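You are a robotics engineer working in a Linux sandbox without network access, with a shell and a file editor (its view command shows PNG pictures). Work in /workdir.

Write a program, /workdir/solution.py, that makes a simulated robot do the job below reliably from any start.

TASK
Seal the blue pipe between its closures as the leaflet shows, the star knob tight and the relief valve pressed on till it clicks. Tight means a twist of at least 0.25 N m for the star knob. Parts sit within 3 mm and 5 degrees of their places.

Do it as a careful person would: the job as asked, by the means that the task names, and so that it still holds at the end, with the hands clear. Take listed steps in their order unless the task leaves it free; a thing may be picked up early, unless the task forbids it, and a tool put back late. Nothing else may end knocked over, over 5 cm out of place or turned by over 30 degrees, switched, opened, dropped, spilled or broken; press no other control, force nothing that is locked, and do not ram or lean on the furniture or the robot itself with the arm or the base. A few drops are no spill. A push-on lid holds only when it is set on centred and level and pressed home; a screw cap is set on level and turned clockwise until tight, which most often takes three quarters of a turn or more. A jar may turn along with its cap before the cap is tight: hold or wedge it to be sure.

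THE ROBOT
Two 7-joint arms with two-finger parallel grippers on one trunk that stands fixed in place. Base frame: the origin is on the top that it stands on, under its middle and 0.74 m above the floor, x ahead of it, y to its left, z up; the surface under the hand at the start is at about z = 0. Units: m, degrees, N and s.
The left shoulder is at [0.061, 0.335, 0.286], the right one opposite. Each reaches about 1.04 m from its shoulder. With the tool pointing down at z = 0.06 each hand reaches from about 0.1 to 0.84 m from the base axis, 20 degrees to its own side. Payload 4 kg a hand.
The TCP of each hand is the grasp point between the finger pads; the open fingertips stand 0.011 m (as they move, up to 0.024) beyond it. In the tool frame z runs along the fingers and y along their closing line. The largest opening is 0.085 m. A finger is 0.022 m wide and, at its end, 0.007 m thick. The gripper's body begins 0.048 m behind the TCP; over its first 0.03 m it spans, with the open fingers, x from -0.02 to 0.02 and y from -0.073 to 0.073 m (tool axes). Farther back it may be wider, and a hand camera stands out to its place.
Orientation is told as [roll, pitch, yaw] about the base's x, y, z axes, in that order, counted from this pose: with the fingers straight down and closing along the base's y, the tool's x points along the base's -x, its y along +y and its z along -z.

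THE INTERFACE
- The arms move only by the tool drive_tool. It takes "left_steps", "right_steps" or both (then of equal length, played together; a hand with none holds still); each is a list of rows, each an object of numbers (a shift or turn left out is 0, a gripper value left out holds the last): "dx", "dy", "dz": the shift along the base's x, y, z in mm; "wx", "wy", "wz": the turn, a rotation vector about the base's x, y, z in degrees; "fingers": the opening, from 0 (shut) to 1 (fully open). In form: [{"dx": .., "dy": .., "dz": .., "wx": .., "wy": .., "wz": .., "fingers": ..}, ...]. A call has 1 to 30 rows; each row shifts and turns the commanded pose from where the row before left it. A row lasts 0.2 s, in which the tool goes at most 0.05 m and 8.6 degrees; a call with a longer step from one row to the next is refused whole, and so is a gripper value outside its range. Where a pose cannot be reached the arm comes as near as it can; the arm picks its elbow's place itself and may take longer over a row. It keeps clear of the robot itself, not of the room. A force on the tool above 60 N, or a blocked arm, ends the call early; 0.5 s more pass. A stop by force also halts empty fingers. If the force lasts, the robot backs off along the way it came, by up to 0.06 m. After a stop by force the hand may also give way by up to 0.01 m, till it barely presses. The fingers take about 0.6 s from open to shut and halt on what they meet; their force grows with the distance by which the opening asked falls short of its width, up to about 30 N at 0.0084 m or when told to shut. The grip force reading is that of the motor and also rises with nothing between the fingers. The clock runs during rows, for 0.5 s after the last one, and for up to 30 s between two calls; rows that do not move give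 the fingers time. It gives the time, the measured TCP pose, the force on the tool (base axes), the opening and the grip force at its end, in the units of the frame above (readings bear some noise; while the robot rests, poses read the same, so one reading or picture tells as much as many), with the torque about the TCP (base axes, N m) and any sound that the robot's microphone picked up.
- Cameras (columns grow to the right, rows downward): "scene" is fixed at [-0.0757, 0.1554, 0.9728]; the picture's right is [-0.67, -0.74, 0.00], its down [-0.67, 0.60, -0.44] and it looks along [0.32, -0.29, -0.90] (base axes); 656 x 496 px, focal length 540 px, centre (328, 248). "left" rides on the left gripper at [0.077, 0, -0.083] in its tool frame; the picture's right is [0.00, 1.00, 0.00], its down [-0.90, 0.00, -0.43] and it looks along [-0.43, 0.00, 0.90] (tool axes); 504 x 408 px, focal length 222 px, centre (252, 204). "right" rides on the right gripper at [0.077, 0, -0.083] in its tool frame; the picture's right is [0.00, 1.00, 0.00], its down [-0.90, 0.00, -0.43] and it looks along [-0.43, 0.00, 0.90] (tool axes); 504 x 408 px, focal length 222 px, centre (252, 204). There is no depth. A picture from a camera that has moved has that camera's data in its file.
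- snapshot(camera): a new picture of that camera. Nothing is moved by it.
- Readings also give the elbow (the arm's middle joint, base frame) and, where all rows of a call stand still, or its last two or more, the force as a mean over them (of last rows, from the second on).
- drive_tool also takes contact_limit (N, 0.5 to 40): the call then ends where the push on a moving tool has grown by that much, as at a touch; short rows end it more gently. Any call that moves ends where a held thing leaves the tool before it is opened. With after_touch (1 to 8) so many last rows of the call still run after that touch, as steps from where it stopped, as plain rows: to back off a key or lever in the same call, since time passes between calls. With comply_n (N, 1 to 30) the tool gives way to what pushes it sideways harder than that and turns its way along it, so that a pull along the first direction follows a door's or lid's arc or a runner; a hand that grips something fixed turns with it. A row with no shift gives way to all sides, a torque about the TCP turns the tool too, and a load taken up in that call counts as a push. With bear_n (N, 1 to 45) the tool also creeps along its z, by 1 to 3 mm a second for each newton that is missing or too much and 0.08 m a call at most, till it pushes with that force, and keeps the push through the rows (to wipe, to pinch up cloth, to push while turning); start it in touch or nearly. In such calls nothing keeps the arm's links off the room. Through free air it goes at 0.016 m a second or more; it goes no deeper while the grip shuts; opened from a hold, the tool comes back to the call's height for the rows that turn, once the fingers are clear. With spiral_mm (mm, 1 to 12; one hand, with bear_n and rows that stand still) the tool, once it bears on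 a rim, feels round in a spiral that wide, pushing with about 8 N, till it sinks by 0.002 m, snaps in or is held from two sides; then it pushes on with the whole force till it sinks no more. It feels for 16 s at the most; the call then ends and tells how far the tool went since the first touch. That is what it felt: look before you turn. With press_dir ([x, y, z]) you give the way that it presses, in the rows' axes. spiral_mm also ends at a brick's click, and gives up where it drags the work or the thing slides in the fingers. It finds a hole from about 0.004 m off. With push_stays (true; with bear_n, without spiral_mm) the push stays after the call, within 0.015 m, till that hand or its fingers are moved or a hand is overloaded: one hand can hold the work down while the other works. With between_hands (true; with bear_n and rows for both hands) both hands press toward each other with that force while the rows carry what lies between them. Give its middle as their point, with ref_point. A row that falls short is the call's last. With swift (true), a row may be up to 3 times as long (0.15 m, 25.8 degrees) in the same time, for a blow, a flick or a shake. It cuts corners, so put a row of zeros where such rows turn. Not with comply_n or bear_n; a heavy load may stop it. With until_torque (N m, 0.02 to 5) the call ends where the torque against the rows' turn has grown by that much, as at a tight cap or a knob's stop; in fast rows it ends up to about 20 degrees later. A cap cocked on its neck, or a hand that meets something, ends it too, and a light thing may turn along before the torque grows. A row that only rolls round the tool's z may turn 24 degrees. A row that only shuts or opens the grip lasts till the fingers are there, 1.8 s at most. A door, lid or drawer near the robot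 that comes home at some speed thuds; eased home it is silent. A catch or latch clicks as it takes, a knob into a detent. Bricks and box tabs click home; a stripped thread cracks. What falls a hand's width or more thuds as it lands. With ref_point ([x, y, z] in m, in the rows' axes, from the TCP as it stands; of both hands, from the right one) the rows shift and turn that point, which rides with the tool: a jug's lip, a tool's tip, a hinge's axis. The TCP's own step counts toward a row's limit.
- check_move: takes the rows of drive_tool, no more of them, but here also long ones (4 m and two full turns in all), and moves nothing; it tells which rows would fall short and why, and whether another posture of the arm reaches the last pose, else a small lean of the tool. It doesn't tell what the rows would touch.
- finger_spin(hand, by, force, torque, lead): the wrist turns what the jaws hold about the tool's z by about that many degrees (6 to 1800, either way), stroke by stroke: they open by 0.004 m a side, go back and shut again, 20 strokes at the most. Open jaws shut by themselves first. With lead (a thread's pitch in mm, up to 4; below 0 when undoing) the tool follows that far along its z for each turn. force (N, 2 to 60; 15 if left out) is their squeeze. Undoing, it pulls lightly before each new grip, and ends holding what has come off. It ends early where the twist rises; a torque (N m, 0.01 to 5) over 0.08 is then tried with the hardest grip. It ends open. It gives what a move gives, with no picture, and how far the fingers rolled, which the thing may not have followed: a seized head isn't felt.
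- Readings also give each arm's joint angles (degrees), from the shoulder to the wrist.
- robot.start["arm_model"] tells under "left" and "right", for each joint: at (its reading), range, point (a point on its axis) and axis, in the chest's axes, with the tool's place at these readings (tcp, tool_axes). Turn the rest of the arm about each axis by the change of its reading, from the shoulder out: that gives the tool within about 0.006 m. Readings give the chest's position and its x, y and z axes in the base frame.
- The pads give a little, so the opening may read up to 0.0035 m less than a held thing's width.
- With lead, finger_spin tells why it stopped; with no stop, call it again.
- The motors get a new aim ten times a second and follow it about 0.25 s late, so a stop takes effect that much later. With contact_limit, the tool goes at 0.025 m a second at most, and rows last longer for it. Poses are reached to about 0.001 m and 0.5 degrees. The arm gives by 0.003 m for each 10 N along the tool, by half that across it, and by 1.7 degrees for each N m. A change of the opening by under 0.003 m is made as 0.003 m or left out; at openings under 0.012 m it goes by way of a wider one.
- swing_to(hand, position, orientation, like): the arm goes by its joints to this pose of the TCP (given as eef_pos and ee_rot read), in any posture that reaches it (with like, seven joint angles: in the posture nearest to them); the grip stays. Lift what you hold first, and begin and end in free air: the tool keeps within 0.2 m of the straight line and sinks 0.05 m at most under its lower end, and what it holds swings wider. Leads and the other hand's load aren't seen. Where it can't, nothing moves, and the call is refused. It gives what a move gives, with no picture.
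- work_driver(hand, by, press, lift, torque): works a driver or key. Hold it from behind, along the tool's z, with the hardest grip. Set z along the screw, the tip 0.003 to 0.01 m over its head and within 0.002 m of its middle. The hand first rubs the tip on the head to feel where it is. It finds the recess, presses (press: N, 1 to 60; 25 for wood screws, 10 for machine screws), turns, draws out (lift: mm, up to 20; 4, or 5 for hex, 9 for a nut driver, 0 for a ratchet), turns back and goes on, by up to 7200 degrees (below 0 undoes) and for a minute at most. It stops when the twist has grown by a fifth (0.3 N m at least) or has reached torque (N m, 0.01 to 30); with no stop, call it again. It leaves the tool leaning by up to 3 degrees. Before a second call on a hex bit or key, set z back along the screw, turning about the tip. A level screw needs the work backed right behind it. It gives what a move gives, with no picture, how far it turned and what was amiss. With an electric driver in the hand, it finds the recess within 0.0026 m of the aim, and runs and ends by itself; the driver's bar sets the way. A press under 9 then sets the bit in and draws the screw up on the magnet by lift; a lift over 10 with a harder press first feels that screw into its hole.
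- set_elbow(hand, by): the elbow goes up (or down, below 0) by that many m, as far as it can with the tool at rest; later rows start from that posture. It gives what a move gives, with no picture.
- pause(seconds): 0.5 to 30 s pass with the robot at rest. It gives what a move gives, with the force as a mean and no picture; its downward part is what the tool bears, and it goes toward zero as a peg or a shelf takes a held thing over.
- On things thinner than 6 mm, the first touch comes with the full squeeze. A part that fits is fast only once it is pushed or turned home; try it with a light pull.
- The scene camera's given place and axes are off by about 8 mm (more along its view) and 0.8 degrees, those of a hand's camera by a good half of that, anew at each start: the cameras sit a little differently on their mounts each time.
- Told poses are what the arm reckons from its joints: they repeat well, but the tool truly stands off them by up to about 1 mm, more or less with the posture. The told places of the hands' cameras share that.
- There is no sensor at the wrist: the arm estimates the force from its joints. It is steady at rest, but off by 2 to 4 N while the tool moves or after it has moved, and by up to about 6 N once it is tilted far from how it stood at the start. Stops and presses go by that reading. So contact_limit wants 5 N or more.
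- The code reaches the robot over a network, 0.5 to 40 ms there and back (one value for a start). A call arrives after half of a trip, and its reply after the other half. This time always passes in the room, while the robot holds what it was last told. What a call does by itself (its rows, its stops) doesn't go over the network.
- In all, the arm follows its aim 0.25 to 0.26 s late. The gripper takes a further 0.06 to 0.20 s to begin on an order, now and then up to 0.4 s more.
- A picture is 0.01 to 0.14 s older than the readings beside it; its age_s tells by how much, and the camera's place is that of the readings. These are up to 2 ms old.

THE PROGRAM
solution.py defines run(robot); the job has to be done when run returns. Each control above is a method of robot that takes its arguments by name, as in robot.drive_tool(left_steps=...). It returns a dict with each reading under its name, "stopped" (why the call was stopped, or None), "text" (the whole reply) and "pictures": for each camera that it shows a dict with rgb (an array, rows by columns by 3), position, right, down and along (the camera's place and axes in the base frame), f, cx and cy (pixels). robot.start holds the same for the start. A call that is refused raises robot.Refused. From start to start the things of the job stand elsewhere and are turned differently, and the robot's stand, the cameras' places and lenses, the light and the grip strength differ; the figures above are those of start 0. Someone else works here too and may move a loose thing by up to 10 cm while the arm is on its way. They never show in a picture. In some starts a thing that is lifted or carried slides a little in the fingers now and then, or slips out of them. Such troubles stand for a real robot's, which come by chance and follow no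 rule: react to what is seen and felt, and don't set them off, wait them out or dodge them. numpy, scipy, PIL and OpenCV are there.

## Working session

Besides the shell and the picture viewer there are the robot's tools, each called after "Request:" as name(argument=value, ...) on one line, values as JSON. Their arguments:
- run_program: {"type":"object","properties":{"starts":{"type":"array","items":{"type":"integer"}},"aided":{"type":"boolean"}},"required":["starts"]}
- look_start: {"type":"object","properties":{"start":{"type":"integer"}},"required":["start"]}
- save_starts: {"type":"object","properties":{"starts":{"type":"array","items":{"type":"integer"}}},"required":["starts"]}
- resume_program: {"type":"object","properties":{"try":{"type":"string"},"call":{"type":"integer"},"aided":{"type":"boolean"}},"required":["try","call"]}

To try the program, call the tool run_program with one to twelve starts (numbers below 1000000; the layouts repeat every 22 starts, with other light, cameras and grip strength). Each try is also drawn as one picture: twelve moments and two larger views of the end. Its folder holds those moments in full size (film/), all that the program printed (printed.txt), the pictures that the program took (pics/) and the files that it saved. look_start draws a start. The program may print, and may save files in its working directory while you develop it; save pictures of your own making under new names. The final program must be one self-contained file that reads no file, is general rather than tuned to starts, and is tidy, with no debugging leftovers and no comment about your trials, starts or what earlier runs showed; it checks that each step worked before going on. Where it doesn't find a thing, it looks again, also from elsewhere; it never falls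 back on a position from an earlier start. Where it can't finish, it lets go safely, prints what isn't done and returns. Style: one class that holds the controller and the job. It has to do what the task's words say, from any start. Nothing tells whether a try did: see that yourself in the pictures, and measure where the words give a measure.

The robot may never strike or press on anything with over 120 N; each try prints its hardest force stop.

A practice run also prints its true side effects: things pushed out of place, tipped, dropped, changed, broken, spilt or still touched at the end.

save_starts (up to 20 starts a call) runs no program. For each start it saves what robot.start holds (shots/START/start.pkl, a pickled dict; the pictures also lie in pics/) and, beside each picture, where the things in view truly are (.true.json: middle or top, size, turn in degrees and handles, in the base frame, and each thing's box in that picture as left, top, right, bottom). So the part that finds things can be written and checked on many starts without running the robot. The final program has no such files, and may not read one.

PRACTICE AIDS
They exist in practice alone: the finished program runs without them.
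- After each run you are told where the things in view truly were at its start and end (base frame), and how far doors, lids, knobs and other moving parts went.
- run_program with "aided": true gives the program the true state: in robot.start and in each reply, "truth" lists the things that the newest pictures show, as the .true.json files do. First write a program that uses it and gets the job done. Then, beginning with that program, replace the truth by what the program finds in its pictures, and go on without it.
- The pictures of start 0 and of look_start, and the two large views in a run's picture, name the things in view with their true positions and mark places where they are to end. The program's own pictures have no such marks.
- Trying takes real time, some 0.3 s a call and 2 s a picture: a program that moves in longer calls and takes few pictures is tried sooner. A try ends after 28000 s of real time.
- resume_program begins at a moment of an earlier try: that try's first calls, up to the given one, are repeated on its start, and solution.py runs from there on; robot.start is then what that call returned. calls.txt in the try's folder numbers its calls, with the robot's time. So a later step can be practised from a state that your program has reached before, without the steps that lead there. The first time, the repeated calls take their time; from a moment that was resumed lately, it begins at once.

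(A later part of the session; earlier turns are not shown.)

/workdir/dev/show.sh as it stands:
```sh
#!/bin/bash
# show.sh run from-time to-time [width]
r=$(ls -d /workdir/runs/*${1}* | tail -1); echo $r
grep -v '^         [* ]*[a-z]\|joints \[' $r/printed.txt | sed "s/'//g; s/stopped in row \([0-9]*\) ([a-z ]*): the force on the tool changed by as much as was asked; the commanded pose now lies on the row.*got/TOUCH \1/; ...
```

```bash
cd /workdir; dev/show.sh 021_start5 5 48 240 | head -50; dev/show.sh 021_start15 540 620 260
```

```text
/workdir/runs/021_start5
 5.2 r swing_to dev1 -> [255.3 -20.3 333.8] [0.0, 30.1, -14.3] F [1.9, -0.4, -0.8] w 85.2 0.0 
 LOOK 1 right 1.0s plate q0.88 s1.00 u1.8 [172. 23.1] yaw-75.7 e[-0. -0.9 -0.5]
 LOOK 2 scene 0.5s noplate [(0.0, 0.0)]
STEP lower seal 5.2
 PLAN lower seal [ 58.2 -96.9 8. ] none None
 PLAN lower seal [ 36. 147. 8.] right cost 3.06 pick 1.08 drop 0.76 tilt 38 slant 38 [ 61.9 64.3 -28. 72.1 -3.6 72.4 -48.9]
 11.7 l swing_to dev4 -> [422.1 329.4 511.8] [-6.5, -10.6, 30.3] F [-1.0, -0.6, 1.4] w 85.2 0.0 
 12.5 r drive 1x{fingers: 1.0} -> [255.4 -20.4 333.7] [0.0, 30.1, -14.3] F [1.6, -0.5, -1.1] w 85.2 0.1 
 17.5 r swing_to dev1 -> [178.3 80.8 314.1] [-35.5, 1.1, -82.4] F [-1.4, -1.0, -1.3] w 85.2 0.1 
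 22.4 r swing_to dev2 -> [ 42.9 151.1 268.7] [-0.2, -37.8, -149.7] F [1.5, -0.3, -0.9] w 85.2 0.0 
 LOOK 3 right 0.5s noplate [(0.8, 0.1)]
 24.3 r drive 4x{dx: 0.07, dy: 0.21, dz: -23.79, wx: -0.06, wy: 0.02, wz: -0.04} -> [ 43.2 151.6 173. ] [0.3, -38.1, -150.4] F [0.0, -0.2, -0.4] w 85.2 0.1 
 LOOK 4 right 0.5s noplate [(0.81, 0.11)]
 26.0 r drive 1x{fingers: 0.58} -> [ 43.4 151.4 173.2] [0.3, -38.0, -150.4] F [-0.6, 0.1, 0.1] w 49.1 0.1 
 27.3 r drive 3x{dx: 0.08, dy: 0.35, dz: -26.56, wx: 0.07, wy: 0.04, wz: 0.07} -> [ 44.1 153.1 93.6] [-0.1, -38.1, -150.0] F [0.4, -0.2, -1.9] w 49.1 0.1 
 LOOK 5 right 0.2s noplate [(0.87, 0.1)]
 30.5 r drive 3x{dx: -0.24, dy: -0.13, dz: -20.02, wx: -0.01, wy: -0.04, wz: 0.02} {contact_limit: 12} -> [ 42.5 152.5 33.1] [-0.1, -38.1, -150.0] F [0.6, -0.9, -1.0] w 49.1 0.1 
 LOOK 6 right 0.2s noplate [(0.5, 0.06)]
 31.5 r drive 1x{dx: 1.41, dy: 0.52, dz: 0.43, wx: -0.02, wy: -0.13, wz: 0.06} -> [ 43.9 153. 33.5] [-0.1, -38.1, -150.0] F [-0.5, -2.4, -0.7] w 49.1 0.1 
 32.7 r drive 1x{fingers: 0.29} -> [ 44.4 153.5 34.2] [-0.2, -38.1, -149.5] F [-0.1, -1.4, 0.2] w 25.6 4.3 
 35.5 r drive 13x{dz: 19.01} -> [ 43.8 153. 245.6] [-0.1, -38.0, -149.6] F [-1.1, -0.9, -2.3] w 24.4 0.0 [heard: thud, thud, stopped in row 12 (right hand): the held thing left the tool; the commanded pose is now the measured one]
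Setback: the seal slipped out of the hand
 36.6 r drive 1x{fingers: 0.68} -> [ 43.8 153. 245.5] [-0.1, -38.0, -149.6] F [-0.8, -0.8, -2.2] w 58.0 0.0 
 37.4 r drive 1x{dz: 10.3} -> [ 43.9 152.7 256.3] [-0.1, -37.9, -149.6] F [-1.1, 0.3, -2.0] w 58.4 0.2 
 LOOK 7 scene 0.4s noplate [(0.0, 0.0)]
STEP lower seal 37.4
 42.6 r swing_to dev0 -> [101.5 160.8 278.4] [-40.0, -2.7, -81.7] F [-0.8, -0.9, -0.7] w 58.0 0.1 
 47.6 r swing_to dev2 -> [142. 175.4 307.3] [0.1, 45.1, -6.7] F [0.6, -1.4, -0.3] w 58.4 0.1 
 LOOK 8 right 0.6s plate q0.84 s0.25 u7.8 [173.2 24.2] yaw-75.5 e[ 1.2 0.2 -0.5]
 LOOK 9 scene 0.4s noplate [(0.0, 0.0)]
 PLAN lower seal [ 58.2 -96.9 8. ] none None
 PLAN lower seal [ 41.9 130.8 8. ] none None
 PLAN lower seal [ 58.2 -96.9 8. ] none None
 PLAN lower seal [ 41.9 130.8 8. ] none None
 PLAN lower seal [ 58.2 -96.9 8. ] none None
 PLAN lower seal [ 41.9 130.8 8. ] none None
 PLAN lower seal [ 58.2 -96.9 8. ] none None
 PLAN lower seal [ 41.9 130.8 8. ] none None
 PLAN lower seal [ 58.2 -96.9 8. ] none None
 PLAN lower seal [ 41.9 130.8 8. ] none None
 PLAN lower seal [ 58.2 -96.9 8. ] none None
 PLAN lower seal [ 41.9 130.8 8. ] none None
 PLAN lower seal [ 58.2 -96.9 8. ] none None
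 PLAN lower seal [ 41.9 130.8 8. ] none None
Setback: no hand can take the lower seal
 LOOK 10 scene 0.4s noplate [(0.0, 0.0)]
STEP lower seal 47.6
 PLAN lower seal [ 58.2 -96.9 8. ] none None
 PLAN lower seal [ 41.9 130.8 8. ] none None
/workdir/runs/021_start15
 543.4 l finger_spin -> [215.1 349.5 205.1] [-0.7, -0.2, 160.2] F [-0.8, -0.8, -0.8] w 54.8 0.0 [fingers rolled: 41.0, strokes: 2, stopped: the twist at the wrist rose to the torque asked for]
 555.1 l finger_spin -> [215. 349.7 205.1] [-0.5, -0.2, 158.0] F [-0.1, -0.4, -0.5] w 54.8 0.1 [fingers rolled: 1.0, strokes: 2, stopped: the twist at the wrist rose to the torque asked for]
 LOOK 80 left 0.0s plate q0.76 s0.83 u1.5 [237.4 347.2] yaw-6.7 e[ 0.4 0.2 -0.5]
 SEAT star knob foot 171.9 (rest 179.0, home 172.0) q0.71 s1.00 [ 0. -0.1] tilt 0 e[-0.4 0.6 0.4]
 556.3 l drive 3x{dz: 16.83} -> [214.7 350.1 255.5] [-0.6, -0.1, 158.0] F [-0.6, -1.2, -1.4] w 54.8 0.0 
STEP relief valve 556.3
 PLAN relief valve [175.4 64.1 20. ] right cost 1.25 pick 0.05 drop 0.22 tilt 30 slant 30 [ 52.4 43.1 0. 107.1 -37.7 49. -37.4]
 561.3 l swing_to dev1 -> [372. 349. 512.9] [-12.0, 23.4, 155.3] F [-0.5, -1.1, -0.4] w 54.8 0.0 
 563.9 l swing_to dev1 -> [354.1 328.8 776. ] [-28.2, 46.0, 143.6] F [1.7, -2.4, 2.1] w 54.8 0.1 
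 565.0 r drive 1x{fingers: 1.0} -> [456.7 -99.5 371.3] [0.0, -0.2, 104.8] F [-0.7, 0.1, -0.4] w 84.8 0.1 
 568.0 r swing_to dev3 -> [180.2 63.2 287.4] [0.0, -30.0, 164.8] F [-0.1, -0.1, -0.1] w 84.8 0.1 
 LOOK 81 right 0.1s plate q0.78 s0.33 u7.7 [238.6 347.5] yaw-6.9 e[ 1.6 0.5 -0.5]
 569.4 r drive 4x{dx: 0.32, dz: -23.81, wz: 0.05} -> [181.4 62.3 191.3] [0.1, -30.1, 165.3] F [-0.3, -0.7, 1.2] w 84.8 0.0 
 LOOK 82 right 0.0s noplate [(0.79, 0.2)]
 570.6 r drive 1x{fingers: 0.46} -> [181.3 62.5 191.8] [0.0, -30.0, 165.3] F [0.4, -0.3, 1.1] w 40.0 0.0 
 571.7 r drive 3x{dx: 0.1, dy: 0.09, dz: -26.54, wz: -0.1} -> [182.2 62.8 112. ] [0.2, -30.2, 164.9] F [1.0, 2.0, 1.3] w 40.0 0.0 
 LOOK 83 right 0.0s noplate [(0.64, 0.07)]
 574.7 r drive 2x{dx: -0.25, dy: -0.18, dz: -29.92, wx: 0.06, wy: -0.12} {contact_limit: 12} -> [180.6 62.7 52.4] [-0.2, -29.8, 165.1] F [0.6, 0.8, 0.2] w 40.0 0.0 
 LOOK 84 right 0.0s noplate [(0.0, 0.0)]
 575.4 r drive 1x{dx: 1.72, dy: -0.26, dz: -0.23, wx: -0.12, wy: 0.24} -> [182.6 62.9 52.6] [0.1, -30.0, 165.0] F [0.0, 0.5, -0.2] w 40.0 0.0 
 576.5 r drive 1x{fingers: 0.0} -> [182.7 62.9 52.6] [0.0, -30.1, 164.9] F [0.0, 0.5, -0.2] w 22.0 30.9 
 579.6 r drive 13x{dz: 18.51} -> [183.5 62.4 293.1] [0.1, -30.0, 164.9] F [0.0, 1.3, -2.2] w 22.0 30.7 
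 LOOK 85 right 0.1s plate q0.79 s0.34 u7.5 [239. 346.6] yaw-6.9 e[ 2. -0.4 -0.5] | HELD q[0.37, 0.37, 0.37, 0.06, 0.39, 0.16, 0.16] s0.83 d[-0.1 0.2 -0.1] r[-0.2 -0. 0.1] e[ 1.4 -0.5 -0.4] now e[ 1.5 -0.3 -0.5]
 583.3 r swing_to dev2 -> [298.9 337.4 287.2] [0.1, -29.9, 134.9] F [-2.3, 0.8, -0.4] w 22.0 30.9 
 LOOK 86 right 0.1s plate q0.83 s0.87 u1.9 [238.6 347.2] yaw-6.8 e[ 1.6 0.2 -0.5] | HELD q[0.66, 0.69, 0.64, 0.09, 0.69, 0.67, 0.66] s0.81 d[-0.2 -0. -0.1] r[-0.1 -0.1 0. ] e[ 1.1 0.1 -0.2] now e[ 1.2 0. -0.4]
 584.0 r drive 1x{dx: 0.93, dy: -0.69, dz: -0.01, wx: 0.13, wy: 0.01} -> [299.4 336.4 287.7] [0.1, -29.9, 134.9] F [-2.5, 0.2, -0.5] w 22.0 30.5 
 591.8 r drive 30x{dx: 0.01, dy: 0.01, dz: -6.05} {contact_limit: 8} -> [299.4 336.1 104.5] [0.1, -29.9, 134.9] F [-0.2, 0.2, -0.9] w 22.0 30.8 
 foot 51.9 (rest 33.5)
 LOOK 87 right 0.1s plate q0.76 s0.71 u1.9 [237.6 347.5] yaw-6.6 e[ 0.6 0.5 -0.5] | HELD q[0.83, 0.84, 0.81, 0.03, 0.85, 0.84, 0.82] s0.81 d[-0.2 0. -0.1] r[-0.1 -0.1 0.1] e[ 1.6 -0.2 0.1] now e[ 1.7 -0.3 -0.1]
 592.5 r drive 1x{dx: -0.56, dy: 1.02, dz: -0.01, wx: 0.13, wy: 0.01} -> [298.7 337.1 104.3] [-0.1, -30.4, 135.0] F [-0.6, 0.7, -1.2] w 22.0 30.5 
 594.0 r drive 5x{dx: 0.03, dz: -4.64, wx: -0.07, wy: -0.04} {contact_limit: 10} -> [299. 337.2 87.2] [0.1, -30.0, 135.0] F [-2.5, -2.3, 6.3] w 22.0 30.5 
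 foot 34.6 (rest 33.5)
 595.8 r drive 1x{fingers: 0.39} -> [298.8 337.3 88. ] [0.1, -29.9, 134.9] F [-1.4, 0.3, -1.0] w 33.5 0.1 
 LOOK 88 right 0.0s plate q0.68 s0.72 u2.0 [237.5 347.4] yaw-6.6 e[ 0.5 0.4 -0.5]
 SEAT relief valve foot 37.2 (rest 33.5, home 28.0) q0.74 s1.00 [0.3 0.4] tilt 2 e[ 1.3 -0.8 0.2] T6
 596.8 r drive 2x{dz: 19.2} -> [299.4 337.2 119.7] [0.0, -29.9, 134.9] F [-1.7, 1.4, -0.7] w 33.5 0.1 
 598.0 r drive 1x{fingers: 0.0} -> [298.9 336.7 119.6] [0.1, -29.9, 134.9] F [-1.1, 1.9, -0.5] w 0.0 25.2 
 598.6 r drive 1x{dx: 0.02, dy: 0.31, dz: -12.19} -> [299. 337.1 109. ] [0.1, -29.9, 134.9] F [-0.4, 0.7, 0.5] w 0.0 24.9 
 599.4 r drive 1x{dx: -0.08, dy: -0.09, dz: -1.59} -> [298.7 336.7 106.4] [0.1, -29.9, 134.9] F [-1.2, 1.2, 0.3] w 0.0 25.2 
 600.1 r drive 1x{dx: 0.22, dy: 0.31, dz: 1.01} -> [298.8 336.7 107.1] [0.1, -29.9, 134.9] F [-1.0, 1.3, 0.0] w 0.0 24.9 
 602.0 r drive 7x{dx: 0.02, dy: 0.04, dz: -3.81} {contact_limit: 22} -> [300.7 341.7 99.6] [-0.9, -30.5, 135.5] F [-1.3, -2.3, 21.2] w 0.0 24.9 
 604.2 r drive 6x{dx: -0.3, dy: -0.78, dz: -3.87, wx: -0.17, wy: 0.03, wz: -0.02} {contact_limit: 30} -> [303.2 344.4 99.4] [-1.7, -30.8, 135.7] F [0.2, -1.3, 1.5] w 0.0 25.1 [stops so far: 1, stopped in row 6 (right hand): the arm was blocked (hand on somethi
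 606.3 r drive 8x{dx: -0.54, dy: -0.92, dz: -3.5, wx: -0.22, wy: 0.06, wz: 0.01} {contact_limit: 40} -> [303.2 341.6 93.8] [-1.7, -30.6, 135.5] F [0.4, -2.0, 25.2] w 0.0 21.3 [heard: snap, stops so far: 1]
 607.2 r drive 1x{dx: -4.28, dy: -4.59, dz: 27.61, wx: -1.6, wy: 0.6, wz: 0.31} -> [295.5 332.4 98.8] [1.7, -28.9, 134.1] F [-0.4, 0.5, 0.3] w 0.0 24.9 [stops so far: 1]
 608.7 r drive 1x{fingers: 1.0} -> [295. 332.1 98. ] [1.8, -28.9, 134.1] F [-0.7, -0.2, 1.1] w 85.3 0.0 [stops so far: 1]
 LOOK 89 right 0.0s plate q0.64 s0.73 u1.9 [237.3 347.7] yaw-6.6 e[ 0.3 0.7 -0.5]
 SEAT relief valve foot 27.7 (rest 33.5, home 28.0) q0.77 s1.00 [-0.2 -0.4] tilt 2 e[-0.3 0.6 -0.3] T2
 610.8 r drive 8x{dz: 19.08} -> [295.1 332.1 250.2] [1.8, -28.8, 134.1] F [-0.5, -0.6, -1.2] w 85.3 0.1 [stops so far: 1]
Setback: something is in the way of the right hand
The pipe is sealed, the star knob is tight and the relief valve is on.
```

View /workdir/runs/021_start15/film.png

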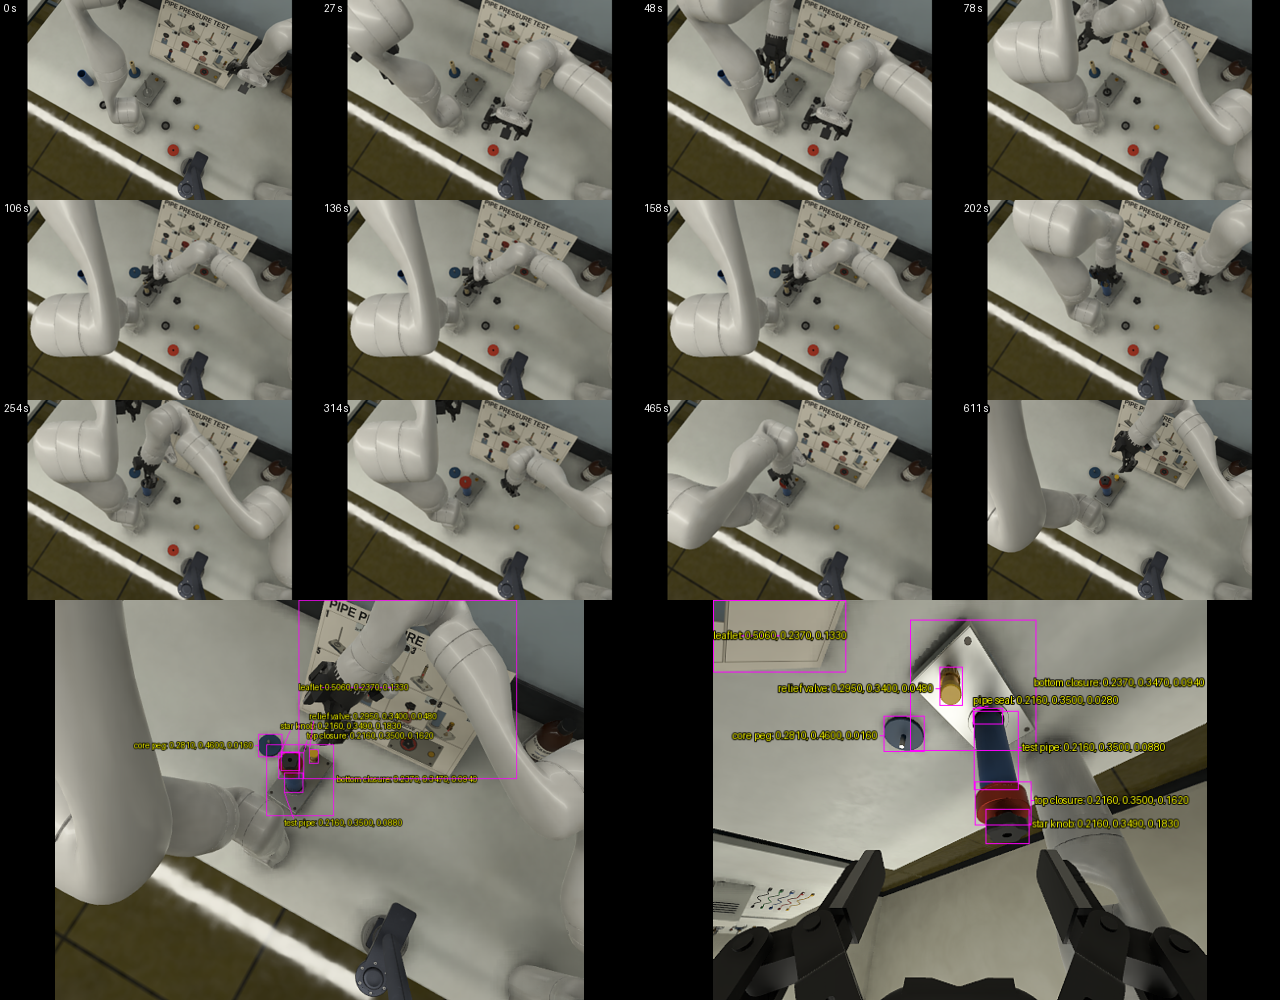

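```bash
cd /workdir; for r in runs/019* runs/020* runs/021*; do echo "$r: $(grep -h 'Setback' $r/printed.txt | sort | uniq -c | tr -s ' ' | tr '\n' ';' | sed 's/Setback: //g')"; done; grep -h -B1 "slipped out" runs/0{19,20,21}*/printed.txt | grep -v "^--" | cut -c1-250 | sed "s/'//g"
```

```text
runs/019_start1:  2 the base plate was moved; 1 the seal is not where it was;
runs/019_start2:  1 the relief valve does not go into its place;
runs/019_start3:  1 the filler core does not go into its place; 1 the filler core slipped out of the hand; 2 the seal slipped out of the hand;
runs/019_start8: 
runs/020_start11:  2 something is in the way of the left hand;
runs/020_start13:  8 no hand can take the relief valve; 1 the top closure is not where it was;
runs/020_start3:  1 the filler core slipped out of the hand; 1 the seal is not where it was; 1 the star knob slipped out of the hand;
runs/020_start4:  8 no hand can take the relief valve;
runs/020_start5:  8 no hand can take the relief valve;
runs/020_start9:  8 no hand can take the relief valve; 1 something is in the way of the left hand;
runs/021_start13:  1 the star knob is not where it was;
runs/021_start15:  1 something is in the way of the right hand; 1 the filler core does not go into its place;
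runs/021_start19:  2 the relief valve slipped out of the hand; 5 the seal is not to be seen;
runs/021_start20:  1 the seal is not where it was;
runs/021_start4: 
runs/021_start5:  7 no hand can take the lower seal; 1 the seal slipped out of the hand;
runs/021_start6: 
runs/021_start9:  1 stopped in row 3 (left hand): the force on the tool changed by as much as was asked; the commanded pose now lies on the row's line, as far along as the tool got; 1 the top closure is not where it was;
      joints [  47.7   48.4  -23.4   62.4  -18.7   52.7 -111.7]
the seal slipped out of the hand
     80.0 l drive 1x{fingers: 0.0}  -> [ 181.7 -112.1  132.4] [0.1, 30.0, 30.0] F [0.5, -0.3, 0.3] w 20.8 36.9 
Setback: the filler core slipped out of the hand
    264.5 r drive 1x{fingers: 0.39}  -> [ 360.1 -502.7   34.5] [0.0, -15.0, 150.0] F [1.3, 0.2, -1.3] w 33.6 4.7 
Setback: the seal slipped out of the hand
    301.8 r drive 1x{fingers: 0.39}  -> [ 360.  -505.    33.8] [0.0, -15.0, 150.0] F [-0.3, 0.1, 1.5] w 31.9 4.8 
Setback: the seal slipped out of the hand
     90.1 l swing_to dev38 -> [ 207.9 -159.7  362.9] [0.5, 29.6, 39.3] F [-0.2, -0.4, 1.1] w 0.0 27.5 [heard: thud, stopped (left hand): the held thing left the tool; the commanded pose is now the measured one]
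Setback: the filler core slipped out of the hand
    295.0 r drive 13x{dz: 18.82}  -> [ 425.1 -391.   183.4] [0.0, 0.4, 119.9] F [2.6, 0.0, -2.0] w 0.0 29.4 [heard: thud, stopped in row 9 (right hand): the held thing left the tool; the commanded pose is now the measured one]
Setback: the star knob slipped out of the hand
    558.1 l drive 12x{dz: 19.59}  -> [203.6 150.9 126.3] [-0.3, -14.7, 116.2] F [-2.7, -0.3, -3.5] w 0.0 28.3 [stopped in row 6 (left hand): the held thing left the tool; the commanded pose is now the measured one]
Setback: the relief valve slipped out of the hand
    618.4 l drive 12x{dz: 19.58}  -> [350.1 407.1 100.4] [0.2, 44.5, 121.5] F [-1.5, -0.7, -2.6] w 0.0 28.0 [stopped in row 4 (left hand): the held thing left the tool; the commanded pose is now the measured one]
Setback: the relief valve slipped out of the hand
     35.5 r drive 13x{dz: 19.01}  -> [ 43.8 153.  245.6] [-0.1, -38.0, -149.6] F [-1.1, -0.9, -2.3] w 24.4 0.0 [heard: thud, thud, stopped in row 12 (right hand): the held thing left the tool; the commanded pose is now the measured one]
Setback: the seal slipped out of the hand
```

```bash
cd /workdir; ls; ls dev runs | head -120; wc -l src/*.py
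```

```text
dev
pics
runs
shots
solution.py
src
start0
dev:
S.npy
am6.py
c1.py
c2.py
c3.py
c4.py
cache.py
cal.pkl
collect.py
core1.py
data.py
det.pkl
exp1.py
fitgrip.py
g1.py
g10.py
g2.py
g3.py
g4.py
g5.py
g6.py
g7.py
g8.py
g9.py
h1.py
h2.py
h3.py
h4.py
h5.py
h6.py
job1.py
job2.py
kin0.py
lib0.py
m1.py
meas.py
mk.sh
mont.py
n2.py
n3.py
n4.py
near.pkl
near.py
o1.py
o2.py
o3.py
o4.py
o5.py
o6.py
o7.py
o8.py
o9.py
off.py
ov.py
ov2.py
ovh.py
p1.py
r1.py
r2.py
r3.py
replay.py
rows.pkl
rows2.pkl
rows3.pkl
s1.py
s2.py
show.sh
tr.py
tri.py
truth.py
vis1.py
z_debug.py

runs:
001_start0
004_start6
005_start6
006_start6
007_start6
008_start6
009_start6
010_start6
011_start1
011_start16
011_start3
012_start0
012_start10
012_start11
012_start2
012_start4
012_start5
012_start7
012_start8
012_start9
013_start12
013_start13
013_start14
013_start15
013_start17
013_start18
013_start19
013_start20
013_start21
013_start28
014_start8
015_start8
016_start8
017_start8
018_start8
019_start1
019_start2
019_start3
019_start8
020_start11
020_start13
020_start3
020_start4
020_start5
020_start9
  521 src/a_head.py
  124 src/b_robot.py
  174 src/c_see.py
  253 src/d_move.py
  434 src/e_job.py
 1506 total
```

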